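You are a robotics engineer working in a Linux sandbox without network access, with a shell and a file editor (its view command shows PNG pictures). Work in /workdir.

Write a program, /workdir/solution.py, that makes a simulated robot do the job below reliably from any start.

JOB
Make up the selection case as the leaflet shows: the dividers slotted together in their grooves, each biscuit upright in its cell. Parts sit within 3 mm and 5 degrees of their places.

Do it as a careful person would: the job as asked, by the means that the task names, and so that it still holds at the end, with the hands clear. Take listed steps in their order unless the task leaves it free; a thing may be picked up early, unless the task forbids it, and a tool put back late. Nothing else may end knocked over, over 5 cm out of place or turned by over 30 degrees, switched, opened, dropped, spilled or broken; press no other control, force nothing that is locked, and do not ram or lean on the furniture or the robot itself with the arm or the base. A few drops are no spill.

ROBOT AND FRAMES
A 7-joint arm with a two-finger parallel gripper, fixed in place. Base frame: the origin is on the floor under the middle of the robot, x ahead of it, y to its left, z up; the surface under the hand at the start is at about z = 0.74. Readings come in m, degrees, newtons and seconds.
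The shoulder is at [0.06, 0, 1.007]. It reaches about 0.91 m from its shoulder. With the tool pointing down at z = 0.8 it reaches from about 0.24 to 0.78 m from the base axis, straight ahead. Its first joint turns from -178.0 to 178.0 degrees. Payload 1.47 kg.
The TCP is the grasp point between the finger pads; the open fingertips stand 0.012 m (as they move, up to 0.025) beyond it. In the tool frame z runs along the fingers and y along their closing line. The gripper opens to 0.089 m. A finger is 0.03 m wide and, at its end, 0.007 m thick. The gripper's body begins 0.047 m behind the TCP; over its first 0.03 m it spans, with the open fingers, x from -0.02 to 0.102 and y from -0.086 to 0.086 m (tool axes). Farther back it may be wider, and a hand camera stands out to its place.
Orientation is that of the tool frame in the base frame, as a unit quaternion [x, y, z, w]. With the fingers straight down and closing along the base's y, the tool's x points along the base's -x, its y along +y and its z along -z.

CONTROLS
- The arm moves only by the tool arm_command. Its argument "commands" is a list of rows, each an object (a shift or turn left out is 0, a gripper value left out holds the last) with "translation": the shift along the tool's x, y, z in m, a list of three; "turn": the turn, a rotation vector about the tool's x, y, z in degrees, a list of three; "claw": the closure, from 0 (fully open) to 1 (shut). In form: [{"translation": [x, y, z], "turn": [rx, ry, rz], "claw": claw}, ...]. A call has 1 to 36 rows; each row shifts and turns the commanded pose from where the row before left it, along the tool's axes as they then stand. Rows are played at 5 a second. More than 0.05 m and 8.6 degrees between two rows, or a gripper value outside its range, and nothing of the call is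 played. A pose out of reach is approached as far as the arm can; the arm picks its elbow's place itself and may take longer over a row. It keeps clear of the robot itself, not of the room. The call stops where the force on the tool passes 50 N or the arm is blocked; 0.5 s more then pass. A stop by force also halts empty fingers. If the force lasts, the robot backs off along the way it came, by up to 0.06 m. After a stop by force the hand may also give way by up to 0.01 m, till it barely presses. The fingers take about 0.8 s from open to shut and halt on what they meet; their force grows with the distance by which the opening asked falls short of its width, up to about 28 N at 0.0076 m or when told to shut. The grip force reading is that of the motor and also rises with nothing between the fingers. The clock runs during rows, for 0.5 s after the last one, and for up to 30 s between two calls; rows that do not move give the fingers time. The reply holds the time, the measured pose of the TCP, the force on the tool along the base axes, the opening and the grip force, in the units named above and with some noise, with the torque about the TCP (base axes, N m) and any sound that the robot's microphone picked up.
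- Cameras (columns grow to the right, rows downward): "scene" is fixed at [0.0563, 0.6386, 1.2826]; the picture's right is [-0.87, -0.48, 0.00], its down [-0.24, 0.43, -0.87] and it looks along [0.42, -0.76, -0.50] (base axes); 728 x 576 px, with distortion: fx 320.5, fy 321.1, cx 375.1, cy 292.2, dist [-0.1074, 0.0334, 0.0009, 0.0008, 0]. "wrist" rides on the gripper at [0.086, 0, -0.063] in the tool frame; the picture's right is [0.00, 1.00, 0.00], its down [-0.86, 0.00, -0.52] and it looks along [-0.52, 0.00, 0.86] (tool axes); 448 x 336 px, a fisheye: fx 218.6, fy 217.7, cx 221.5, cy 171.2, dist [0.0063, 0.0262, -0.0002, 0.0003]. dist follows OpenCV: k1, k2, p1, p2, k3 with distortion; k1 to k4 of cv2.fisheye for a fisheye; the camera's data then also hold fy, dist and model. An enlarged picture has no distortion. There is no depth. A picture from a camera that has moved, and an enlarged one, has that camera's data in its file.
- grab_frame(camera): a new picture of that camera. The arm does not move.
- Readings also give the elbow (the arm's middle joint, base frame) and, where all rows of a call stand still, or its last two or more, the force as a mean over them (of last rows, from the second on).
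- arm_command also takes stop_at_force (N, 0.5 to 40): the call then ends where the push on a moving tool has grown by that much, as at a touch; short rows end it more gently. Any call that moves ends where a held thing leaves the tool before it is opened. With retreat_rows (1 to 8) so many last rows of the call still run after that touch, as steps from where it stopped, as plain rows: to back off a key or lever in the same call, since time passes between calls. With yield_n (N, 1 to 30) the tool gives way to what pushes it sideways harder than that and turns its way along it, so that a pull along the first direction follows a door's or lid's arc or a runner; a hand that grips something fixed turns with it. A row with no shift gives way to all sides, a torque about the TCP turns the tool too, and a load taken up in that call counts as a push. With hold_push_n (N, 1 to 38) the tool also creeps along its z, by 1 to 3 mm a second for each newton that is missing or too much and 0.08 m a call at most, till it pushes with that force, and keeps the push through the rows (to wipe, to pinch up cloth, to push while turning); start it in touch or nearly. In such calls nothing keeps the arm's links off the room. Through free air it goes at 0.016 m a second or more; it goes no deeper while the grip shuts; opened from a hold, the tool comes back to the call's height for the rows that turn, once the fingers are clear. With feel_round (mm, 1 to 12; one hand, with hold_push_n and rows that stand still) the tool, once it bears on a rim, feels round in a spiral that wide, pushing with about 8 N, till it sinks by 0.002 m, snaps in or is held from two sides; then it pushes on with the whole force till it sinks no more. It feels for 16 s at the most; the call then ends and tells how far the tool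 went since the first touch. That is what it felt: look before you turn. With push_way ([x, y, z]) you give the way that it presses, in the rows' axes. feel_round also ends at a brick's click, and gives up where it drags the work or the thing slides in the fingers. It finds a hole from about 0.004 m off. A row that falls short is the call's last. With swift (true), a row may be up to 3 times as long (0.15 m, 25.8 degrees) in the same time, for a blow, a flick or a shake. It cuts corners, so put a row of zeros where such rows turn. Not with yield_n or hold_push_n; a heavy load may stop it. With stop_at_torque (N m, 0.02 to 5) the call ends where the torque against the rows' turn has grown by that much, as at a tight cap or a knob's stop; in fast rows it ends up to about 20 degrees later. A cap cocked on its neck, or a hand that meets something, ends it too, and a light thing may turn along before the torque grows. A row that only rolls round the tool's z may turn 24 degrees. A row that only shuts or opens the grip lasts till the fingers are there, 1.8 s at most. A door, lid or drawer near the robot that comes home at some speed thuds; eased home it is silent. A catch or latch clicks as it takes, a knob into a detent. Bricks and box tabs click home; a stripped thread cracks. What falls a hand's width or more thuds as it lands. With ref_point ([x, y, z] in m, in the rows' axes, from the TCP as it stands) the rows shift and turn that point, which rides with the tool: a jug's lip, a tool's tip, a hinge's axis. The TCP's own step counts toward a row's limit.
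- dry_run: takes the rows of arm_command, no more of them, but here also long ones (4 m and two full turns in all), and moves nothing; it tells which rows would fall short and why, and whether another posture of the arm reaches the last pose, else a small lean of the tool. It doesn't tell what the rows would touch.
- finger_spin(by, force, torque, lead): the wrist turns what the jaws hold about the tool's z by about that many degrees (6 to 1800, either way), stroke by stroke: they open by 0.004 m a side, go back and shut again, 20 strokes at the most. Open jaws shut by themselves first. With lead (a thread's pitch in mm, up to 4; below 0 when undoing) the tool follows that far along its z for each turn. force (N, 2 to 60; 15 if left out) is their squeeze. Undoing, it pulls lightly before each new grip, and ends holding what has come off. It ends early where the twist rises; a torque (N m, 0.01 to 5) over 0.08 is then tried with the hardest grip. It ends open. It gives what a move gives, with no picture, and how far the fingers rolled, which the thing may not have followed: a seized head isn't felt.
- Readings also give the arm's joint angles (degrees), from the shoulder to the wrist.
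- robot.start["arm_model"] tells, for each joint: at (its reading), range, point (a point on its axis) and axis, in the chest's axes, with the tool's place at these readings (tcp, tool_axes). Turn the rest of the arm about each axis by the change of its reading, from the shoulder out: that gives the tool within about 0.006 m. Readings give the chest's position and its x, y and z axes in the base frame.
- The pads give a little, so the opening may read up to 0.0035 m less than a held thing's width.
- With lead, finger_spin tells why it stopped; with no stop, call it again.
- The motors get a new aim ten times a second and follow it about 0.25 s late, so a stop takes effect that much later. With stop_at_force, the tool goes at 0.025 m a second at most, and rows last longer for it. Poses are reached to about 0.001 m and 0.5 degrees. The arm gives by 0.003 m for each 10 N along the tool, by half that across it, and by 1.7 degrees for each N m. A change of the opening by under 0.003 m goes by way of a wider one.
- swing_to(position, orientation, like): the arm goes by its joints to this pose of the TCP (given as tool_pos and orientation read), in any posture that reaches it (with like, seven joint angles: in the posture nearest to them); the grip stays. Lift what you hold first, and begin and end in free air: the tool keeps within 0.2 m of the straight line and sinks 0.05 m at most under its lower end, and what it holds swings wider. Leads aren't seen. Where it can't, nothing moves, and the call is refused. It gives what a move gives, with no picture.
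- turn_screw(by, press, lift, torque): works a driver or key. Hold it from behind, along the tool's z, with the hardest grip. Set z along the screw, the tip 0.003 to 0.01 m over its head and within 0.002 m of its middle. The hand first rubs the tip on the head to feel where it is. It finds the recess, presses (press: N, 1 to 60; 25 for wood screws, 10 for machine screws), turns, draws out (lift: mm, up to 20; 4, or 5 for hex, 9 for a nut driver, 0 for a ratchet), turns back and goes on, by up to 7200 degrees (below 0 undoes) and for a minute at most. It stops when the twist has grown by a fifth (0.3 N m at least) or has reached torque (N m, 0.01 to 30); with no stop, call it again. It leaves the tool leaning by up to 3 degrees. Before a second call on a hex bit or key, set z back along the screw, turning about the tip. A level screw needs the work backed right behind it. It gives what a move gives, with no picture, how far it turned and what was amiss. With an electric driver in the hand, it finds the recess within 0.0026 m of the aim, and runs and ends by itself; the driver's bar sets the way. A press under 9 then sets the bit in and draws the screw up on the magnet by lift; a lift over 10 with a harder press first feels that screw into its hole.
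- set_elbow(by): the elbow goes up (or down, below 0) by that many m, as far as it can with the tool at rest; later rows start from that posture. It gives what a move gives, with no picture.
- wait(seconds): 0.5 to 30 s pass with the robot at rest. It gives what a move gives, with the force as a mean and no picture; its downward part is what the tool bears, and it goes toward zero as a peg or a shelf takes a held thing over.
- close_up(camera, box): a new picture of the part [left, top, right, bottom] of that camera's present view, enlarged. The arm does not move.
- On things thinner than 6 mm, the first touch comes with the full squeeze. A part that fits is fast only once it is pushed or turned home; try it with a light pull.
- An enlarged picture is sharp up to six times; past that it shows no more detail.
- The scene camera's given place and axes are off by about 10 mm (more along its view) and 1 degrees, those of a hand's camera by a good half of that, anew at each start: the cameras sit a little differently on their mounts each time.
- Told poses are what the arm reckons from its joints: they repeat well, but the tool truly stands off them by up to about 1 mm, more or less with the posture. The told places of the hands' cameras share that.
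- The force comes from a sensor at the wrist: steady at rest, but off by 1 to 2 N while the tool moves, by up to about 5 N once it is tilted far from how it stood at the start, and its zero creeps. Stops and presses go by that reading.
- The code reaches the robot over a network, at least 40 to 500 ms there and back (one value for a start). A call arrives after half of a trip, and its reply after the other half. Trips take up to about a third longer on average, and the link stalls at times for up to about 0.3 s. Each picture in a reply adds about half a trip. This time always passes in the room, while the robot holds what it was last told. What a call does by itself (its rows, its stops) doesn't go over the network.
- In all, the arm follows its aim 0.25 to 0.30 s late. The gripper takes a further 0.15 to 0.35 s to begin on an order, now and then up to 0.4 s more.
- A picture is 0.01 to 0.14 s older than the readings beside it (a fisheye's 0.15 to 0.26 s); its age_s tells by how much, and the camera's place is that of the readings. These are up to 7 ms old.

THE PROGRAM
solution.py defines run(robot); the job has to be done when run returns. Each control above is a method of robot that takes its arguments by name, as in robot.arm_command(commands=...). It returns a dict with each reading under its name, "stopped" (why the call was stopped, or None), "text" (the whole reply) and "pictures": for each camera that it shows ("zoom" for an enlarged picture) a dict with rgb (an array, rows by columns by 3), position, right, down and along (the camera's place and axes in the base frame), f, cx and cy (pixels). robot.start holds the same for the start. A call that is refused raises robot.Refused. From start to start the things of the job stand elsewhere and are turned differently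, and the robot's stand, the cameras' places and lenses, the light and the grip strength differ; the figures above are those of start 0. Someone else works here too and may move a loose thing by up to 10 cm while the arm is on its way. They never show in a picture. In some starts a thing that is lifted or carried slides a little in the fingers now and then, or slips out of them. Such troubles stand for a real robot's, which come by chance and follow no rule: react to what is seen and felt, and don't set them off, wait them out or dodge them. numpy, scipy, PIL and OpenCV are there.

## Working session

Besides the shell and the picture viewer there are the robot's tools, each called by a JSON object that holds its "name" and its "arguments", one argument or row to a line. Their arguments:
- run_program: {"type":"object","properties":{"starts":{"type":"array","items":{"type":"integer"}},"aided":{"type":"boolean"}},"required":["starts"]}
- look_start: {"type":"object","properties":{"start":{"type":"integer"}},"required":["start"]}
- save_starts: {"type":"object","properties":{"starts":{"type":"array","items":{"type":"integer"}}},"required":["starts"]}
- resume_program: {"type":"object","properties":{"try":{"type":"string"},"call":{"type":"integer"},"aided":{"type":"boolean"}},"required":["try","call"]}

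Start 0 reads:
time_s: 0.0
tool_pos: [0.4206, -0.2852, 1.0589]
orientation: [-0.001, 1.0, 0.0, 0.0]
ft_force: [0.0, 0.0, 0.0]
torque: [0.0, 0.0, 0.0]
gripper_width: 0.089
grasp_force: 0.1
joint angles: [-40.4, -3.9, 2.0, 106.1, 0.1, 77.7, 141.5]
elbow: [0.086, -0.02, 1.303]
chest position: [0.0001, 0.0002, 1.007]
chest axes: [[1.0, 0.0004, 0.0], [-0.0004, 1.0, 0.0], [0.0, 0.0, 1.0]]
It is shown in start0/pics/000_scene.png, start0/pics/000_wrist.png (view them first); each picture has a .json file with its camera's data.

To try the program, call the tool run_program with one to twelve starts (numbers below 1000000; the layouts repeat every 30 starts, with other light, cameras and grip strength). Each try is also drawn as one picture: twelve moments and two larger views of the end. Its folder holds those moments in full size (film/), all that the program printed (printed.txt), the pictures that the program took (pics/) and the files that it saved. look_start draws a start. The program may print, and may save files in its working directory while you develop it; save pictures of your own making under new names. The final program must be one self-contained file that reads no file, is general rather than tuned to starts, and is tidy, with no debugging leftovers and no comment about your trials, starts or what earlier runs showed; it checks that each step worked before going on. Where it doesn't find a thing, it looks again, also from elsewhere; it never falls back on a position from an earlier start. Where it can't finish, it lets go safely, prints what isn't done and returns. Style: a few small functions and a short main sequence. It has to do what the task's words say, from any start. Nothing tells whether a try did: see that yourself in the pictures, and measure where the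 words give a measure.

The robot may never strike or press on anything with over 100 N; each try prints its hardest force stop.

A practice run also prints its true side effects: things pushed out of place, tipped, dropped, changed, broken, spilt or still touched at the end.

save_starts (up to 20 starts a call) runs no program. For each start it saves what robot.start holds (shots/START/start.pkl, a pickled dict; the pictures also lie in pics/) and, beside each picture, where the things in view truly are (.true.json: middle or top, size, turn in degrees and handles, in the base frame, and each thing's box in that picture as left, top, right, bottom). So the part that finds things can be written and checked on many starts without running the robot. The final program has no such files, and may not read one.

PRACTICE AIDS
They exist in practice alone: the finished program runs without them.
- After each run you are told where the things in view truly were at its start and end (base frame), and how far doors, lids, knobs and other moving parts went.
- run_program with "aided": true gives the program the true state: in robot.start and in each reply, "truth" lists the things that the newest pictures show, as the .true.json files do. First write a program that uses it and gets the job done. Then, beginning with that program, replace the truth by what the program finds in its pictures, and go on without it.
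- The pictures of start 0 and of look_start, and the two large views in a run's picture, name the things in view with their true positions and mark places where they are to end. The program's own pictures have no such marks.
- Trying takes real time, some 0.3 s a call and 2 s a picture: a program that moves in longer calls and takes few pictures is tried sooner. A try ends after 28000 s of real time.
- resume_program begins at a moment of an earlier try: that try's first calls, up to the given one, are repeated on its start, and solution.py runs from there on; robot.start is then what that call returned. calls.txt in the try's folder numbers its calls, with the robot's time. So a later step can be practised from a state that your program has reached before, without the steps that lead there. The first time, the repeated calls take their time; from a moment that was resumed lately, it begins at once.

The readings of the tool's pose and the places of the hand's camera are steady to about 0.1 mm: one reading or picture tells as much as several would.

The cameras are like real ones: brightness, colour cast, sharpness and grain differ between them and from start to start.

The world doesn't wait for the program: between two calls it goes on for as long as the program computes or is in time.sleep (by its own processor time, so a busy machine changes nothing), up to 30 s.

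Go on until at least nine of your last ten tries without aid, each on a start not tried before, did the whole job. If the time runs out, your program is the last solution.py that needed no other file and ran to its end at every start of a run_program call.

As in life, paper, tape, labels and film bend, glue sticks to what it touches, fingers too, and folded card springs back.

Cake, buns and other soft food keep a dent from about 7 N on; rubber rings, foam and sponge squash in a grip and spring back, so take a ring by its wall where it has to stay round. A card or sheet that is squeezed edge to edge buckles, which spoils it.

```bash
cd /workdir; ls -laR . | head -50; cat start0/pics/*.json; nproc; free -g; python3 -c "import cv2, scipy, numpy; print(cv2.__version__, scipy.__version__, numpy.__version__)"
```

```text
.:
total 16
drwxr-xr-x  4 agent agent 4096 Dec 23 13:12 .
drwxr-xr-x 22 root  root  4096 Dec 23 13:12 ..
drwxr-xr-x  2 agent agent 4096 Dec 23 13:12 pics
drwxr-xr-x  3 agent agent 4096 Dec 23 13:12 start0

./pics:
total 8
drwxr-xr-x 2 agent agent 4096 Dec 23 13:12 .
drwxr-xr-x 4 agent agent 4096 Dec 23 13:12 ..

./start0:
total 12
drwxr-xr-x 3 agent agent 4096 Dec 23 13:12 .
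drwxr-xr-x 4 agent agent 4096 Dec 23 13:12 ..
drwxr-xr-x 2 agent agent 4096 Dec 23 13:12 pics

./start0/pics:
total 792
drwxr-xr-x 2 agent agent   4096 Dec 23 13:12 .
drwxr-xr-x 3 agent agent   4096 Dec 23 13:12 ..
-rw-r--r-- 1 agent agent    277 Jan  1  1970 000_scene.json
-rw-r--r-- 1 agent agent 559423 Jan  1  1970 000_scene.png
-rw-r--r-- 1 agent agent    268 Jan  1  1970 000_wrist.json
-rw-r--r-- 1 agent agent 232277 Jan  1  1970 000_wrist.png
{"position": [0.0563, 0.6386, 1.2826], "right": [-0.8749, -0.4843, 0.0], "down": [-0.2408, 0.4349, -0.8677], "along": [0.4202, -0.7591, -0.4971], "f": 320.5, "cx": 375.1, "cy": 292.2, "fy": 321.1, "dist": [-0.1074, 0.0334, 0.0009, 0.0008, 0], "model": "radial", "age_s": 0.072}{"position": [0.3351, -0.2849, 1.1234], "right": [-0.0009, 1.0, 0.0002], "down": [0.856, 0.0007, 0.517], "along": [0.517, 0.0006, -0.856], "f": 218.6, "cx": 221.5, "cy": 171.2, "fy": 217.7, "dist": [0.0063, 0.0262, -0.0002, 0.0003], "model": "fisheye", "age_s": 0.185}2
               total        used        free      shared  buff/cache   available
Mem:               3           0           3           0           0           3
Swap:              0           0           0
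4.12.0 1.16.1 2.3.5
```

View /workdir/start0/pics/000_scene.png

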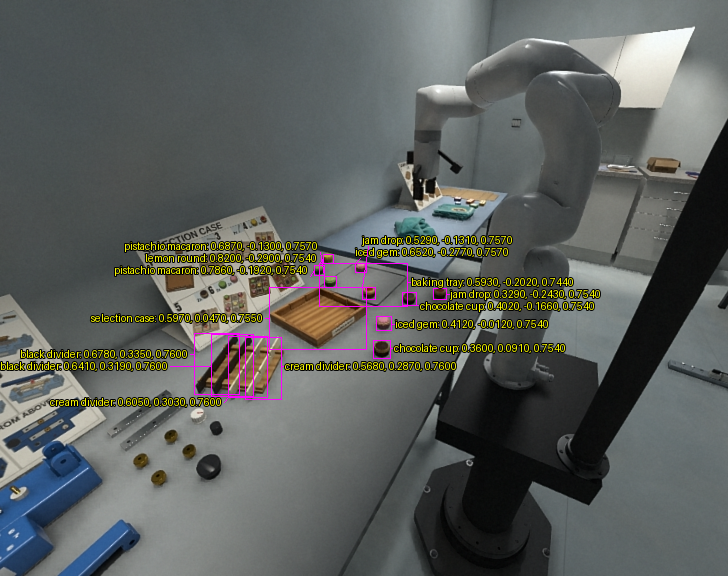

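View /workdir/start0/pics/000_wrist.png

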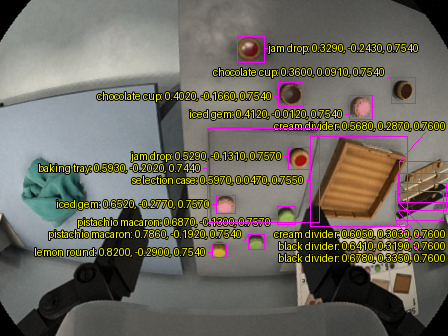

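{"name": "save_starts", "arguments": {
  "starts": [0,1,2,3,4,5,6,7,8,9,10,11,12,13,14,15,16,17,18,19]
}}

```text
shots/0: start.pkl, pics/000_scene.true.json, pics/000_wrist.true.json
shots/1: start.pkl, pics/000_scene.true.json, pics/000_wrist.true.json
shots/2: start.pkl, pics/000_scene.true.json, pics/000_wrist.true.json
shots/3: start.pkl, pics/000_scene.true.json, pics/000_wrist.true.json
shots/4: start.pkl, pics/000_scene.true.json, pics/000_wrist.true.json
shots/5: start.pkl, pics/000_scene.true.json, pics/000_wrist.true.json
shots/6: start.pkl, pics/000_scene.true.json, pics/000_wrist.true.json
shots/7: start.pkl, pics/000_scene.true.json, pics/000_wrist.true.json
shots/8: start.pkl, pics/000_scene.true.json, pics/000_wrist.true.json
shots/9: start.pkl, pics/000_scene.true.json, pics/000_wrist.true.json
shots/10: start.pkl, pics/000_scene.true.json, pics/000_wrist.true.json
shots/11: start.pkl, pics/000_scene.true.json, pics/000_wrist.true.json
shots/12: start.pkl, pics/000_scene.true.json, pics/000_wrist.true.json
shots/13: start.pkl, pics/000_scene.true.json, pics/000_wrist.true.json
shots/14: start.pkl, pics/000_scene.true.json, pics/000_wrist.true.json
shots/15: start.pkl, pics/000_scene.true.json, pics/000_wrist.true.json
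shots/16: start.pkl, pics/000_scene.true.json, pics/000_wrist.true.json
shots/17: start.pkl, pics/000_scene.true.json, pics/000_wrist.true.json
shots/18: start.pkl, pics/000_scene.true.json, pics/000_wrist.true.json
shots/19: start.pkl, pics/000_scene.true.json, pics/000_wrist.true.json
```

{"name": "look_start", "arguments": {
  "start": 1
}}

```text
time_s: 0.0
tool_pos: [0.4417, -0.1392, 1.0236]
orientation: [-0.001, 1.0, 0.0, 0.0]
ft_force: [0.0, 0.0, 0.0]
torque: [0.0, 0.0, 0.0]
gripper_width: 0.0889
grasp_force: 0.0
joint angles: [-104.5, -44.7, 62.6, 119.2, 38.7, 86.3, 126.3]
elbow: [0.152, 0.1708, 1.2317]
chest position: [0.0001, -0.0, 1.0071]
chest axes: [[1.0, 0.0004, 0.0], [-0.0004, 1.0, 0.0], [0.0, 0.0, 1.0]]
pictures: runs/002_start1/pics/000_scene.png, runs/002_start1/pics/000_wrist.png
```

```bash
cd /workdir; ls -R shots/0 runs; cat shots/0/pics/000_scene.true.json; echo; cat shots/0/pics/000_wrist.true.json; echo; python3 -c "
import pickle
d=pickle.load(open('shots/0/start.pkl','rb'))
for k,v in d.items():
    if k=='pictures':
        for c,p in v.items(): print(c,{a:(b if a!='rgb' else b.shape) for a,b in p.items()})
    else: print(k,':',v)
"
```

```text
runs:
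002_start1

runs/002_start1:
pics

runs/002_start1/pics:
000_scene.json
000_scene.png
000_wrist.json
000_wrist.png

shots/0:
pics
start.pkl

shots/0/pics:
000_scene.json
000_scene.png
000_scene.true.json
000_wrist.json
000_wrist.png
000_wrist.true.json
{"time_s": 0.0, "things": [{"name": "selection case", "centre": [0.597, 0.047, 0.755], "size": [0.2, 0.2, 0.03], "yaw": -98.0, "tilt": 0, "foot_top_z": [0.74, 0.77], "box": [269, 287, 366, 349]}, {"name": "cream divider", "centre": [0.568, 0.287, 0.76], "size": [0.189, 0.004, 0.024], "yaw": -66.0, "tilt": 0, "foot_top_z": [0.748, 0.772], "box": [245, 337, 281, 399]}, {"name": "cream divider", "centre": [0.605, 0.303, 0.76], "size": [0.189, 0.004, 0.024], "yaw": -66.0, "tilt": 0, "foot_top_z": [0.748, 0.772], "box": [228, 336, 267, 397]}, {"name": "black divider", "centre": [0.641, 0.319, 0.76], "size": [0.189, 0.004, 0.024], "yaw": -66.0, "tilt": 0, "foot_top_z": [0.748, 0.772], "box": [211, 334, 253, 396]}, {"name": "black divider", "centre": [0.678, 0.335, 0.76], "size": [0.189, 0.004, 0.024], "yaw": -66.0, "tilt": 0, "foot_top_z": [0.748, 0.772], "box": [194, 333, 239, 394]}, {"name": "iced gem", "centre": [0.652, -0.277, 0.757], "size": [0.041, 0.041, 0.027], "yaw": 69.0, "tilt": 0, "foot_top_z": [0.744, 0.771], "box": [355, 263, 366, 272]}, {"name": "chocolate cup", "centre": [0.36, 0.091, 0.754], "size": [0.041, 0.041, 0.027], "yaw": -144.0, "tilt": 0, "foot_top_z": [0.74, 0.767], "box": [373, 340, 390, 358]}, {"name": "pistachio macaron", "centre": [0.786, -0.192, 0.754], "size": [0.041, 0.041, 0.027], "yaw": 39.0, "tilt": 0, "foot_top_z": [0.74, 0.767], "box": [314, 265, 324, 275]}, {"name": "jam drop", "centre": [0.329, -0.243, 0.754], "size": [0.041, 0.041, 0.027], "yaw": 66.0, "tilt": 0, "foot_top_z": [0.74, 0.767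], "box": [433, 288, 446, 299]}, {"name": "lemon round", "centre": [0.82, -0.29, 0.754], "size": [0.041, 0.041, 0.027], "yaw": -80.0, "tilt": 0, "foot_top_z": [0.74, 0.767], "box": [323, 254, 333, 263]}, {"name": "jam drop", "centre": [0.529, -0.131, 0.757], "size": [0.041, 0.041, 0.027], "yaw": -56.0, "tilt": 0, "foot_top_z": [0.744, 0.771], "box": [362, 287, 375, 299]}, {"name": "pistachio macaron", "centre": [0.687, -0.13, 0.757], "size": [0.041, 0.041, 0.027], "yaw": -33.0, "tilt": 0, "foot_top_z": [0.744, 0.771], "box": [324, 276, 336, 287]}, {"name": "chocolate cup", "centre": [0.402, -0.166, 0.754], "size": [0.041, 0.041, 0.027], "yaw": 4.0, "tilt": 0, "foot_top_z": [0.74, 0.767], "box": [402, 292, 416, 305]}, {"name": "iced gem", "centre": [0.412, -0.012, 0.754], "size": [0.041, 0.041, 0.027], "yaw": 157.0, "tilt": 0, "foot_top_z": [0.74, 0.767], "box": [376, 316, 391, 330]}, {"name": "baking tray", "centre": [0.593, -0.202, 0.744], "size": [0.225, 0.235, 0.009], "yaw": -90.0, "tilt": 0, "foot_top_z": [0.74, 0.749], "box": [319, 263, 407, 306]}]}
{"time_s": 0.0, "things": [{"name": "selection case", "centre": [0.597, 0.047, 0.755], "size": [0.2, 0.2, 0.03], "yaw": -98.0, "tilt": 0, "foot_top_z": [0.74, 0.77], "box": [310, 136, 407, 226]}, {"name": "cream divider", "centre": [0.568, 0.287, 0.76], "size": [0.189, 0.004, 0.024], "yaw": -66.0, "tilt": 0, "foot_top_z": [0.748, 0.772], "box": [399, 161, 451, 191]}, {"name": "cream divider", "centre": [0.605, 0.303, 0.76], "size": [0.189, 0.004, 0.024], "yaw": -66.0, "tilt": 0, "foot_top_z": [0.748, 0.772], "box": [398, 173, 448, 202]}, {"name": "black divider", "centre": [0.641, 0.319, 0.76], "size": [0.189, 0.004, 0.024], "yaw": -66.0, "tilt": 0, "foot_top_z": [0.748, 0.772], "box": [397, 183, 446, 210]}, {"name": "black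 divider", "centre": [0.678, 0.335, 0.76], "size": [0.189, 0.004, 0.024], "yaw": -66.0, "tilt": 0, "foot_top_z": [0.748, 0.772], "box": [395, 191, 443, 220]}, {"name": "iced gem", "centre": [0.652, -0.277, 0.757], "size": [0.041, 0.041, 0.027], "yaw": 69.0, "tilt": 0, "foot_top_z": [0.744, 0.771], "box": [216, 195, 235, 213]}, {"name": "chocolate cup", "centre": [0.36, 0.091, 0.754], "size": [0.041, 0.041, 0.027], "yaw": -144.0, "tilt": 0, "foot_top_z": [0.74, 0.767], "box": [391, 77, 415, 103]}, {"name": "pistachio macaron", "centre": [0.786, -0.192, 0.754], "size": [0.041, 0.041, 0.027], "yaw": 39.0, "tilt": 0, "foot_top_z": [0.74, 0.767], "box": [248, 234, 264, 249]}, {"name": "jam drop", "centre": [0.329, -0.243, 0.754], "size": [0.041, 0.041, 0.027], "yaw": 66.0, "tilt": 0, "foot_top_z": [0.74, 0.767], "box": [237, 36, 264, 62]}, {"name": "lemon round", "centre": [0.82, -0.29, 0.754], "size": [0.041, 0.041, 0.027], "yaw": -80.0, "tilt": 0, "foot_top_z": [0.74, 0.767], "box": [212, 243, 226, 257]}, {"name": "jam drop", "centre": [0.529, -0.131, 0.757], "size": [0.041, 0.041, 0.027], "yaw": -56.0, "tilt": 0, "foot_top_z": [0.744, 0.771], "box": [288, 147, 310, 169]}, {"name": "pistachio macaron", "centre": [0.687, -0.13, 0.757], "size": [0.041, 0.041, 0.027], "yaw": -33.0, "tilt": 0, "foot_top_z": [0.744, 0.771], "box": [277, 206, 295, 224]}, {"name": "chocolate cup", "centre": [0.402, -0.166, 0.754], "size": [0.041, 0.041, 0.027], "yaw": 4.0, "tilt": 0, "foot_top_z": [0.74, 0.767], "box": [278, 82, 303, 106]}, {"name": "iced gem", "centre": [0.412, -0.012, 0.754], "size": [0.041, 0.041, 0.027], "yaw": 157.0, "tilt": 0, "foot_top_z": [0.74, 0.767], "box": [349, 95, 372, 119]}, {"name": "baking tray", "centre": [0.593, -0.202, 0.744], "size": [0.225, 0.235, 0.009], "yaw":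 -90.0, "tilt": 0, "foot_top_z": [0.74, 0.749], "box": [207, 128, 319, 222]}]}
stopped : None
text : time_s: 0.0
tool_pos: [0.4206, -0.2852, 1.0589]
orientation: [-0.001, 1.0, 0.0, 0.0]
ft_force: [0.0, 0.0, 0.0]
torque: [0.0, 0.0, 0.0]
gripper_width: 0.089
grasp_force: 0.1
joint angles: [-40.4, -3.9, 2.0, 106.1, 0.1, 77.7, 141.5]
elbow: [0.086, -0.02, 1.303]
chest position: [0.0001, 0.0002, 1.007]
chest axes: [[1.0, 0.0004, 0.0], [-0.0004, 1.0, 0.0], [0.0, 0.0, 1.0]]
time_s : 0.0
tool_pos : [0.4206, -0.2852, 1.0589]
orientation : [-0.001, 1.0, 0.0, 0.0]
ft_force : [0.0, 0.0, 0.0]
torque : [0.0, 0.0, 0.0]
gripper_width : 0.089
grasp_force : 0.1
joint angles : [-40.4, -3.9, 2.0, 106.1, 0.1, 77.7, 141.5]
elbow : [0.086, -0.02, 1.303]
chest position : [0.0001, 0.0002, 1.007]
chest axes : [[1.0, 0.0004, 0.0], [-0.0004, 1.0, 0.0], [0.0, 0.0, 1.0]]
scene {'position': array([0.0563, 0.6386, 1.2826]), 'right': array([-0.8749, -0.4843,  0.    ]), 'down': array([-0.2408,  0.4349, -0.8677]), 'along': array([ 0.4202, -0.7591, -0.4971]), 'f': 320.5, 'cx': 375.1, 'cy': 292.2, 'fy': 321.1, 'dist': array([-0.1074,  0.0334,  0.0009,  0.0008,  0.    ]), 'model': 'radial', 'age_s': 0.072, 'rgb': (576, 728, 3)}
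wrist {'position': array([ 0.3351, -0.2849,  1.1234]), 'right': array([-9.e-04,  1.e+00,  2.e-04]), 'down': array([8.56e-01, 7.00e-04, 5.17e-01]), 'along': array([ 5.17e-01,  6.00e-04, -8.56e-01]), 'f': 218.6, 'cx': 221.5, 'cy': 171.2, 'fy': 217.7, 'dist': array([ 0.0063,  0.0262, -0.0002,  0.0003]), 'model': 'fisheye', 'age_s': 0.185, 'rgb': (336, 448, 3)}
arm_model : {'at': [-40.39, -3.87, 1.96, 106.14, 0.12, 77.7, 141.49], 'range': [[-175.0, 175.0], [-116.0, 118.0], [-175.0, 175.0], [-3.0, 181.0], [-175.0, 175.0], [-95.0, 178.0], [-175.0, 175.0]], 'point': [[0.06, 0.0, 0.0], [0.06, 0.0, 0.0], [0.0449, 0.0128, 0.2923], [0.086, -0.0197, 0.2959], [0.361, -0.238, 0.2988], [0.361, -0.238, 0.2988], [0.4206, -0.2853, 0.2018]], 'axis': [[0.0, 0.0, 1.0], [0.648, 0.7617, 0.0], [-0.0514, 0.0437, 0.9977], [0.6216, 0.7833, -0.0023], [0.7651, -0.6078, -0.2126], [0.622, 0.783, -0.0002], [0.0003, -0.0005, -1.0]], 'slides': [False, False, False, False, False, False, False], 'tcp': [0.4206, -0.2854, 0.052], 'tool_axes': [[-1.0, -0.0008, -0.0003], [-0.0008, 1.0, -0.0005], [0.0003, -0.0005, -1.0]]}
```

View /workdir/runs/002_start1/pics/000_scene.png

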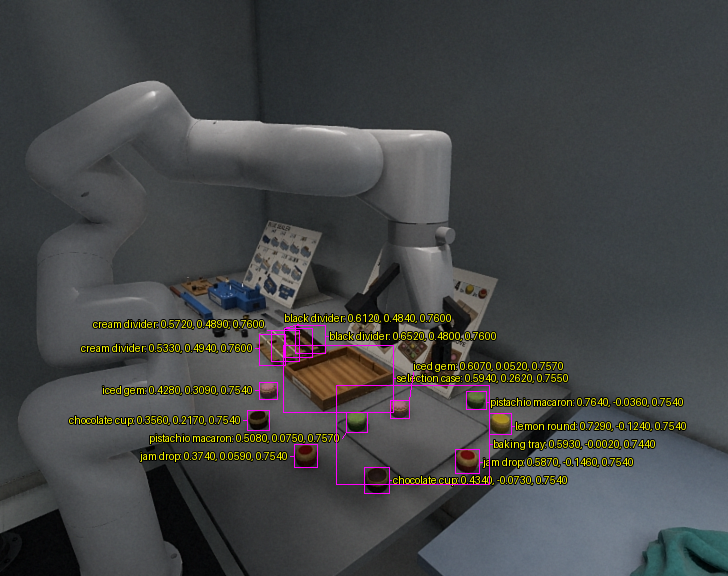

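View /workdir/runs/002_start1/pics/000_wrist.png

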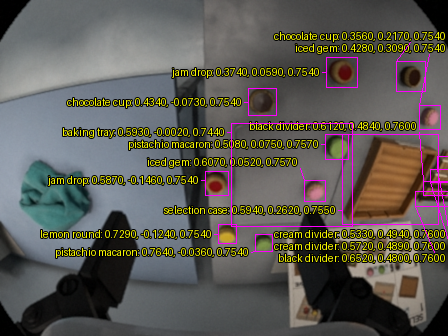

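```bash
cd /workdir; cat > tab.py <<'E'
import json,pickle,sys,glob,os
import numpy as np
for s in sorted(int(os.path.basename(p)) for p in glob.glob('shots/*')):
    d=pickle.load(open(f'shots/{s}/start.pkl','rb'))
    t=json.load(open(f'shots/{s}/pics/000_scene.true.json'))['things']
    t2=json.load(open(f'shots/{s}/pics/000_wrist.true.json'))['things']
    for x in t2:
        if not any(y['centre']==x['centre'] for y in t): t.append(x)
    print('==',s,d['tool_pos'],d['joint angles'],'scene',d['pictures']['scene']['position'],d['pictures']['scene']['rgb'].shape,d['pictures']['wrist']['rgb'].shape,d['pictures']['wrist']['f'], d['chest position'])
    print('   ','; '.join(f"{x['name'][:9]} {x['centre'][0]:.2f},{x['centre'][1]:.2f},{x['centre'][2]:.3f}"+(f" y{x['yaw']:.0f} {x['size']}" if x['size'][0]>0.05 else '') for x in t))
E
python3 tab.py
python3 -c "
import cv2,numpy as np
for cam,n in (('wrist',4),('scene',4)):
    ims=[cv2.resize(cv2.imread(f'shots/{s}/pics/000_{cam}.png'),(448,336)) for s in range(20)]
    cv2.imwrite(f'pics/all_{cam}.png',np.vstack([np.hstack(ims[i:i+n]) for i in range(0,20,n)]))
"
```

```text
== 0 [0.4206, -0.2852, 1.0589] [-40.4, -3.9, 2.0, 106.1, 0.1, 77.7, 141.5] scene [0.0563 0.6386 1.2826] (576, 728, 3) (336, 448, 3) 218.6 [0.0001, 0.0002, 1.007]
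    selection 0.60,0.05,0.755 y-98 [0.2, 0.2, 0.03]; cream div 0.57,0.29,0.760 y-66 [0.189, 0.004, 0.024]; cream div 0.60,0.30,0.760 y-66 [0.189, 0.004, 0.024]; black div 0.64,0.32,0.760 y-66 [0.189, 0.004, 0.024]; black div 0.68,0.34,0.760 y-66 [0.189, 0.004, 0.024]; iced gem 0.65,-0.28,0.757; chocolate 0.36,0.09,0.754; pistachio 0.79,-0.19,0.754; jam drop 0.33,-0.24,0.754; lemon rou 0.82,-0.29,0.754; jam drop 0.53,-0.13,0.757; pistachio 0.69,-0.13,0.757; chocolate 0.40,-0.17,0.754; iced gem 0.41,-0.01,0.754; baking tr 0.59,-0.20,0.744 y-90 [0.225, 0.235, 0.009]
== 1 [0.4417, -0.1392, 1.0236] [-104.5, -44.7, 62.6, 119.2, 38.7, 86.3, 126.3] scene [ 0.0591 -0.4891  1.2851] (576, 728, 3) (336, 448, 3) 218.6 [0.0001, -0.0, 1.0071]
    selection 0.59,0.26,0.755 y-94 [0.2, 0.2, 0.03]; cream div 0.53,0.49,0.760 y-97 [0.189, 0.004, 0.024]; cream div 0.57,0.49,0.760 y-97 [0.189, 0.004, 0.024]; black div 0.61,0.48,0.760 y-97 [0.189, 0.004, 0.024]; black div 0.65,0.48,0.760 y-97 [0.189, 0.004, 0.024]; iced gem 0.43,0.31,0.754; chocolate 0.36,0.22,0.754; pistachio 0.51,0.07,0.757; jam drop 0.59,-0.15,0.754; lemon rou 0.73,-0.12,0.754; jam drop 0.37,0.06,0.754; pistachio 0.76,-0.04,0.754; chocolate 0.43,-0.07,0.754; iced gem 0.61,0.05,0.757; baking tr 0.59,-0.00,0.744 y-90 [0.225, 0.235, 0.009]
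== 2 [0.4563, 0.2773, 1.0013] [29.5, 1.5, 5.5, 109.5, -0.2, 69.0, -145.0] scene [ 0.2289 -0.6409  1.2819] (576, 728, 3) (336, 448, 3) 218.6 [0.0001, 0.0001, 1.007]
    selection 0.61,0.05,0.755 y-77 [0.2, 0.2, 0.03]; cream div 0.57,0.28,0.760 y-85 [0.189, 0.004, 0.024]; cream div 0.60,0.29,0.760 y-85 [0.189, 0.004, 0.024]; black div 0.65,0.29,0.760 y-85 [0.189, 0.004, 0.024]; black div 0.69,0.29,0.760 y-85 [0.189, 0.004, 0.024]; iced gem 0.37,-0.19,0.754; chocolate 0.40,-0.31,0.754; pistachio 0.54,-0.27,0.757; jam drop 0.42,-0.10,0.754; lemon rou 0.63,-0.28,0.757; jam drop 0.86,-0.21,0.754; pistachio 0.43,0.12,0.754; chocolate 0.44,0.03,0.754; iced gem 0.60,-0.20,0.757; divider r 0.62,0.29,0.748 y-85 [0.14, 0.16, 0.017]; fuse cap 0.53,0.46,0.751
== 3 [0.3878, 0.132, 1.0898] [74.7, -33.3, -38.1, 119.3, -20.0, 88.2, -137.9] scene [0.06   0.6417 1.2823] (576, 728, 3) (336, 448, 3) 218.6 [-0.0002, -0.0001, 1.007]
    selection 0.52,0.06,0.755 y-79 [0.2, 0.2, 0.03]; cream div 0.58,0.31,0.760 y-103 [0.189, 0.004, 0.024]; cream div 0.62,0.30,0.760 y-103 [0.189, 0.004, 0.024]; black div 0.66,0.29,0.760 y-103 [0.189, 0.004, 0.024]; black div 0.70,0.28,0.760 y-103 [0.189, 0.004, 0.024]; iced gem 0.59,-0.18,0.757; chocolate 0.52,-0.13,0.757; pistachio 0.67,-0.11,0.757; jam drop 0.80,-0.25,0.754; lemon rou 0.55,-0.26,0.757; jam drop 0.69,-0.03,0.754; pistachio 0.57,-0.34,0.754; chocolate 0.36,-0.28,0.754; iced gem 0.40,-0.11,0.754
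== 4 [0.5309, -0.0474, 1.018] [101.7, -58.6, -71.0, 104.8, -54.6, 97.8, -145.7] scene [0.0561 0.6375 1.2843] (576, 728, 3) (336, 448, 3) 218.6 [0.0, 0.0, 1.0069]
    selection 0.58,0.09,0.755 y-89 [0.2, 0.2, 0.03]; cream div 0.52,0.30,0.760 y-60 [0.189, 0.004, 0.024]; cream div 0.56,0.32,0.760 y-60 [0.189, 0.004, 0.024]; black div 0.59,0.34,0.760 y-60 [0.189, 0.004, 0.024]; black div 0.63,0.36,0.760 y-60 [0.189, 0.004, 0.024]; iced gem 0.58,-0.16,0.757; chocolate 0.35,-0.23,0.754; pistachio 0.65,-0.21,0.757; jam drop 0.57,-0.24,0.757; lemon rou 0.76,-0.16,0.754; jam drop 0.38,0.07,0.754; pistachio 0.75,-0.28,0.754; chocolate 0.40,-0.01,0.754; iced gem 0.51,-0.17,0.757; baking tr 0.59,-0.15,0.744 y-90 [0.225, 0.235, 0.009]; selection 0.85,0.11,0.873 y-89 [0.42, 0.193, 0.265]
== 5 [0.4558, -0.0807, 1.0084] [-97.1, -47.6, 63.5, 121.5, 41.5, 85.9, 132.8] scene [0.2224 0.6395 1.2795] (576, 728, 3) (336, 448, 3) 218.6 [-0.0001, -0.0, 1.0069]
    selection 0.60,0.21,0.755 y-90 [0.2, 0.2, 0.03]; cream div 0.47,0.46,0.760 y-97 [0.189, 0.004, 0.024]; cream div 0.51,0.46,0.760 y-97 [0.189, 0.004, 0.024]; black div 0.55,0.45,0.760 y-97 [0.189, 0.004, 0.024]; black div 0.59,0.45,0.760 y-97 [0.189, 0.004, 0.024]; iced gem 0.44,0.19,0.754; chocolate 0.33,0.03,0.754; pistachio 0.85,-0.17,0.754; jam drop 0.56,-0.14,0.757; lemon rou 0.69,-0.11,0.757; jam drop 0.36,0.12,0.754; pistachio 0.67,0.03,0.757; chocolate 0.52,-0.01,0.757; iced gem 0.42,-0.05,0.754; baking tr 0.59,-0.04,0.744 y-90 [0.225, 0.235, 0.009]
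== 6 [0.3443, 0.4019, 1.0593] [52.9, 2.5, 1.9, 98.8, -0.1, 78.7, -125.2] scene [ 0.2237 -0.4889  1.4406] (576, 728, 3) (336, 448, 3) 218.6 [0.0, 0.0001, 1.007]
    selection 0.50,0.16,0.755 y-90 [0.2, 0.2, 0.03]; cream div 0.55,0.37,0.760 y-71 [0.189, 0.004, 0.024]; cream div 0.59,0.39,0.760 y-71 [0.189, 0.004, 0.024]; black div 0.63,0.40,0.760 y-71 [0.189, 0.004, 0.024]; black div 0.67,0.41,0.760 y-71 [0.189, 0.004, 0.024]; iced gem 0.86,-0.16,0.754; chocolate 0.68,0.22,0.754; pistachio 0.67,-0.16,0.757; jam drop 0.53,-0.11,0.757; lemon rou 0.78,-0.13,0.754; jam drop 0.41,-0.12,0.754; pistachio 0.43,-0.22,0.754; chocolate 0.61,-0.24,0.754; iced gem 0.40,-0.05,0.754; fuse cap 0.53,0.56,0.751; palm grip 0.47,0.62,0.753
== 7 [0.4458, 0.1759, 1.0411] [98.2, -26.8, -60.9, 115.2, -23.8, 79.5, -135.3] scene [ 0.0589 -0.4893  1.2842] (576, 728, 3) (336, 448, 3) 218.6 [0.0001, 0.0001, 1.0069]
    selection 0.63,0.26,0.755 y-87 [0.2, 0.2, 0.03]; cream div 0.42,0.47,0.760 y-70 [0.189, 0.004, 0.024]; cream div 0.46,0.49,0.760 y-70 [0.189, 0.004, 0.024]; black div 0.50,0.50,0.760 y-70 [0.189, 0.004, 0.024]; black div 0.53,0.52,0.760 y-70 [0.189, 0.004, 0.024]; iced gem 0.53,0.07,0.757; chocolate 0.34,0.08,0.754; pistachio 0.59,0.00,0.757; jam drop 0.56,-0.08,0.757; lemon rou 0.81,-0.05,0.754; jam drop 0.41,-0.05,0.754; pistachio 0.38,0.18,0.754; chocolate 0.60,0.06,0.757; iced gem 0.66,-0.04,0.757; baking tr 0.59,-0.00,0.744 y-90 [0.225, 0.235, 0.009]; divider r 0.48,0.50,0.748 y-70 [0.14, 0.16, 0.017]
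== 8 [0.4589, -0.0617, 1.0778] [-94.8, -43.9, 58.8, 111.2, 36.4, 94.2, 138.2] scene [ 0.4064 -0.6403  1.2805] (576, 728, 3) (336, 448, 3) 218.6 [0.0, 0.0001, 1.0071]
    selection 0.50,0.17,0.755 y-1 [0.2, 0.2, 0.03]; cream div 0.57,0.40,0.760 y-87 [0.189, 0.004, 0.024]; cream div 0.61,0.40,0.760 y-87 [0.189, 0.004, 0.024]; black div 0.65,0.40,0.760 y-87 [0.189, 0.004, 0.024]; black div 0.69,0.40,0.760 y-87 [0.189, 0.004, 0.024]; iced gem 0.36,-0.14,0.754; chocolate 0.58,-0.17,0.757; pistachio 0.67,-0.05,0.757; jam drop 0.64,-0.18,0.757; lemon rou 0.77,-0.23,0.754; jam drop 0.68,0.10,0.754; pistachio 0.55,-0.11,0.757; chocolate 0.44,-0.20,0.754; iced gem 0.82,-0.17,0.754; baking tr 0.59,-0.10,0.744 y-90 [0.225, 0.235, 0.009]
== 9 [0.427, 0.0221, 1.0744] [79.5, -44.9, -51.1, 118.3, -33.5, 93.1, -143.8] scene [ 0.2249 -0.637   1.2842] (576, 728, 3) (336, 448, 3) 218.6 [-0.0002, -0.0, 1.007]
    selection 0.60,0.16,0.755 y-96 [0.2, 0.2, 0.03]; cream div 0.50,0.39,0.760 y-80 [0.189, 0.004, 0.024]; cream div 0.54,0.39,0.760 y-80 [0.189, 0.004, 0.024]; black div 0.58,0.40,0.760 y-80 [0.189, 0.004, 0.024]; black div 0.62,0.41,0.760 y-80 [0.189, 0.004, 0.024]; iced gem 0.59,-0.18,0.757; chocolate 0.31,-0.11,0.754; pistachio 0.53,-0.18,0.757; jam drop 0.76,-0.12,0.754; lemon rou 0.87,-0.13,0.754; jam drop 0.41,0.10,0.754; pistachio 0.57,-0.08,0.757; chocolate 0.38,-0.00,0.754; iced gem 0.67,-0.03,0.757; baking tr 0.59,-0.10,0.744 y-90 [0.225, 0.235, 0.009]
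== 10 [0.4374, -0.3062, 1.0173] [-35.6, 1.6, -3.6, 106.8, 0.1, 71.6, 140.8] scene [0.0597 0.6446 1.4399] (576, 728, 3) (336, 448, 3) 218.6 [-0.0, -0.0001, 1.007]
    selection 0.59,0.10,0.755 y101 [0.2, 0.2, 0.03]; cream div 0.49,0.35,0.760 y-88 [0.189, 0.004, 0.024]; cream div 0.53,0.35,0.760 y-88 [0.189, 0.004, 0.024]; black div 0.57,0.35,0.760 y-88 [0.189, 0.004, 0.024]; black div 0.61,0.35,0.760 y-88 [0.189, 0.004, 0.024]; iced gem 0.72,-0.21,0.757; chocolate 0.76,0.07,0.754; pistachio 0.63,-0.11,0.757; jam drop 0.61,-0.29,0.754; lemon rou 0.42,-0.16,0.754; jam drop 0.90,-0.21,0.754; pistachio 0.45,-0.26,0.754; chocolate 0.40,-0.01,0.754; iced gem 0.55,-0.10,0.757; baking tr 0.64,-0.15,0.744 y-90 [0.225, 0.235, 0.009]
== 11 [0.4633, -0.0056, 0.9997] [85.8, 60.8, -116.7, 121.3, 51.3, 94.5, 135.7] scene [ 0.06   -0.6401  1.2846] (576, 728, 3) (336, 448, 3) 218.6 [0.0002, -0.0001, 1.0069]
    selection 0.66,0.06,0.755 y-95 [0.2, 0.2, 0.03]; cream div 0.60,0.28,0.760 y-84 [0.189, 0.004, 0.024]; cream div 0.64,0.28,0.760 y-84 [0.189, 0.004, 0.024]; black div 0.68,0.29,0.760 y-84 [0.189, 0.004, 0.024]; black div 0.72,0.29,0.760 y-84 [0.189, 0.004, 0.024]; iced gem 0.73,-0.23,0.757; chocolate 0.48,0.20,0.754; pistachio 0.57,-0.27,0.757; jam drop 0.46,-0.27,0.754; lemon rou 0.43,-0.12,0.754; jam drop 0.71,-0.11,0.757; pistachio 0.44,-0.03,0.754; chocolate 0.59,-0.20,0.757; iced gem 0.92,-0.13,0.754; baking tr 0.64,-0.20,0.744 y-90 [0.225, 0.235, 0.009]; divider r 0.66,0.28,0.748 y-84 [0.14, 0.16, 0.017]
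== 12 [0.3828, -0.0828, 1.084] [-89.8, -51.7, 45.7, 121.2, 34.5, 98.6, 128.2] scene [ 0.2296 -0.4926  1.281 ] (576, 728, 3) (336, 448, 3) 218.6 [-0.0, -0.0, 1.007]
    selection 0.60,0.10,0.755 y-88 [0.2, 0.2, 0.03]; cream div 0.42,0.34,0.760 y-82 [0.189, 0.004, 0.024]; cream div 0.46,0.35,0.760 y-82 [0.189, 0.004, 0.024]; black div 0.50,0.35,0.760 y-82 [0.189, 0.004, 0.024]; black div 0.54,0.36,0.760 y-82 [0.189, 0.004, 0.024]; iced gem 0.81,-0.10,0.754; chocolate 0.40,-0.14,0.754; pistachio 0.66,-0.19,0.757; jam drop 0.52,-0.22,0.757; lemon rou 0.37,0.01,0.754; jam drop 0.59,-0.12,0.757; pistachio 0.52,-0.30,0.754; chocolate 0.39,0.09,0.754; iced gem 0.52,-0.12,0.757; baking tr 0.59,-0.15,0.744 y-90 [0.225, 0.235, 0.009]
== 13 [0.4591, -0.0615, 1.0205] [-95.9, -49.4, 62.5, 119.7, 42.3, 88.9, 134.4] scene [ 0.0541 -0.4886  1.2811] (576, 728, 3) (336, 448, 3) 218.6 [-0.0, 0.0001, 1.0071]
    selection 0.65,0.14,0.755 y-90 [0.2, 0.2, 0.03]; cream div 0.56,0.43,0.760 y-103 [0.189, 0.004, 0.024]; cream div 0.60,0.42,0.760 y-103 [0.189, 0.004, 0.024]; black div 0.64,0.41,0.760 y-103 [0.189, 0.004, 0.024]; black div 0.68,0.40,0.760 y-103 [0.189, 0.004, 0.024]; iced gem 0.88,-0.17,0.754; chocolate 0.47,0.00,0.754; pistachio 0.66,-0.23,0.754; jam drop 0.57,-0.24,0.754; lemon rou 0.74,-0.09,0.757; jam drop 0.55,-0.04,0.757; pistachio 0.72,-0.16,0.757; chocolate 0.45,-0.07,0.754; iced gem 0.65,-0.03,0.757; baking tr 0.64,-0.10,0.744 y-90 [0.225, 0.235, 0.009]
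== 14 [0.4106, -0.2762, 1.0525] [-40.7, -6.5, 2.3, 110.0, 0.3, 76.4, 141.4] scene [0.0581 0.4909 1.2813] (576, 728, 3) (336, 448, 3) 218.6 [-0.0002, -0.0001, 1.0071]
    selection 0.69,0.10,0.755 y-97 [0.2, 0.2, 0.03]; cream div 0.63,0.32,0.760 y-88 [0.189, 0.004, 0.024]; cream div 0.67,0.32,0.760 y-88 [0.189, 0.004, 0.024]; black div 0.71,0.32,0.760 y-88 [0.189, 0.004, 0.024]; black div 0.75,0.32,0.760 y-88 [0.189, 0.004, 0.024]; iced gem 0.90,-0.18,0.754; chocolate 0.61,-0.14,0.757; pistachio 0.86,-0.25,0.754; jam drop 0.47,0.02,0.754; lemon rou 0.69,-0.16,0.757; jam drop 0.46,-0.05,0.754; pistachio 0.50,-0.25,0.754; chocolate 0.51,0.14,0.754; iced gem 0.77,-0.08,0.757; baking tr 0.69,-0.15,0.744 y-90 [0.225, 0.235, 0.009]
== 15 [0.449, 0.1124, 0.9876] [95.0, -38.6, -64.2, 125.0, -35.3, 77.0, -134.2] scene [ 0.2264 -0.6402  1.2805] (576, 728, 3) (336, 448, 3) 218.6 [0.0001, 0.0001, 1.0069]
    selection 0.58,0.22,0.755 y-88 [0.2, 0.2, 0.03]; cream div 0.51,0.48,0.760 y-100 [0.189, 0.004, 0.024]; cream div 0.55,0.47,0.760 y-100 [0.189, 0.004, 0.024]; black div 0.59,0.47,0.760 y-100 [0.189, 0.004, 0.024]; black div 0.62,0.46,0.760 y-100 [0.189, 0.004, 0.024]; iced gem 0.67,0.04,0.757; chocolate 0.57,-0.20,0.754; pistachio 0.60,-0.05,0.757; jam drop 0.37,0.07,0.754; lemon rou 0.67,-0.14,0.757; jam drop 0.44,-0.03,0.754; pistachio 0.67,-0.05,0.757; chocolate 0.79,-0.08,0.754; iced gem 0.42,0.17,0.754; baking tr 0.59,-0.05,0.744 y-90 [0.225, 0.235, 0.009]; selection 0.83,0.20,0.873 y-89 [0.42, 0.193, 0.265]
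== 16 [0.3267, 0.1536, 1.0823] [59.3, -36.1, -20.4, 127.6, -11.9, 86.8, -136.8] scene [ 0.0567 -0.64    1.4411] (576, 728, 3) (336, 448, 3) 218.6 [-0.0, 0.0001, 1.007]
    selection 0.51,0.25,0.755 y-96 [0.2, 0.2, 0.03]; cream div 0.45,0.54,0.760 y-109 [0.189, 0.004, 0.024]; cream div 0.49,0.53,0.760 y-109 [0.189, 0.004, 0.024]; black div 0.53,0.51,0.760 y-109 [0.189, 0.004, 0.024]; black div 0.56,0.50,0.760 y-109 [0.189, 0.004, 0.024]; iced gem 0.40,-0.06,0.754; chocolate 0.58,0.08,0.757; pistachio 0.68,0.05,0.757; jam drop 0.37,0.06,0.754; lemon rou 0.58,-0.14,0.754; jam drop 0.66,0.14,0.754; pistachio 0.57,-0.01,0.757; chocolate 0.44,0.08,0.754; iced gem 0.68,0.30,0.754
== 17 [0.2876, -0.256, 1.0231] [-47.0, -26.6, -1.2, 133.0, -0.5, 73.5, 132.2] scene [ 0.4023 -0.4902  1.2789] (576, 728, 3) (336, 448, 3) 218.6 [0.0001, -0.0, 1.007]
    selection 0.65,0.12,0.755 y4 [0.2, 0.2, 0.03]; cream div 0.56,0.33,0.760 y-68 [0.189, 0.004, 0.024]; cream div 0.60,0.34,0.760 y-68 [0.189, 0.004, 0.024]; black div 0.64,0.36,0.760 y-68 [0.189, 0.004, 0.024]; black div 0.67,0.37,0.760 y-68 [0.189, 0.004, 0.024]; iced gem 0.42,-0.23,0.754; chocolate 0.81,-0.15,0.754; pistachio 0.47,0.04,0.754; jam drop 0.50,-0.24,0.757; lemon rou 0.64,-0.29,0.754; jam drop 0.66,-0.06,0.757; pistachio 0.61,-0.22,0.757; chocolate 0.52,-0.10,0.757; iced gem 0.74,-0.19,0.754; baking tr 0.59,-0.15,0.744 y-90 [0.225, 0.235, 0.009]
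== 18 [0.3523, 0.1299, 1.0075] [56.0, -35.0, -25.8, 138.4, -15.0, 74.4, -141.5] scene [ 0.2227 -0.4883  1.281 ] (576, 728, 3) (336, 448, 3) 218.6 [-0.0001, 0.0, 1.007]
    selection 0.73,0.20,0.755 y-2 [0.2, 0.2, 0.03]; cream div 0.50,0.42,0.760 y-61 [0.189, 0.004, 0.024]; cream div 0.54,0.44,0.760 y-61 [0.189, 0.004, 0.024]; black div 0.57,0.46,0.760 y-61 [0.189, 0.004, 0.024]; black div 0.61,0.48,0.760 y-61 [0.189, 0.004, 0.024]; iced gem 0.67,-0.13,0.757; chocolate 0.69,0.01,0.757; pistachio 0.46,-0.10,0.754; jam drop 0.49,-0.18,0.754; lemon rou 0.73,-0.06,0.757; jam drop 0.67,-0.19,0.754; pistachio 0.45,0.06,0.754; chocolate 0.47,0.19,0.754; iced gem 0.77,0.02,0.757
== 19 [0.4202, -0.1944, 1.0511] [-42.1, -14.0, 12.2, 117.4, 3.0, 76.3, 149.0] scene [0.227  0.4911 1.2801] (576, 728, 3) (336, 448, 3) 218.6 [0.0001, -0.0, 1.007]
    selection 0.66,0.18,0.755 y-91 [0.2, 0.2, 0.03]; cream div 0.48,0.39,0.760 y-75 [0.189, 0.004, 0.024]; cream div 0.52,0.41,0.760 y-75 [0.189, 0.004, 0.024]; black div 0.56,0.41,0.760 y-75 [0.189, 0.004, 0.024]; black div 0.59,0.43,0.760 y-75 [0.189, 0.004, 0.024]; iced gem 0.72,-0.05,0.757; chocolate 0.39,0.04,0.754; pistachio 0.65,-0.07,0.757; jam drop 0.45,-0.14,0.754; lemon rou 0.92,-0.05,0.754; jam drop 0.50,0.18,0.754; pistachio 0.82,-0.13,0.754; chocolate 0.71,0.04,0.757; iced gem 0.60,0.01,0.757; baking tr 0.64,-0.05,0.744 y-90 [0.225, 0.235, 0.009]
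```

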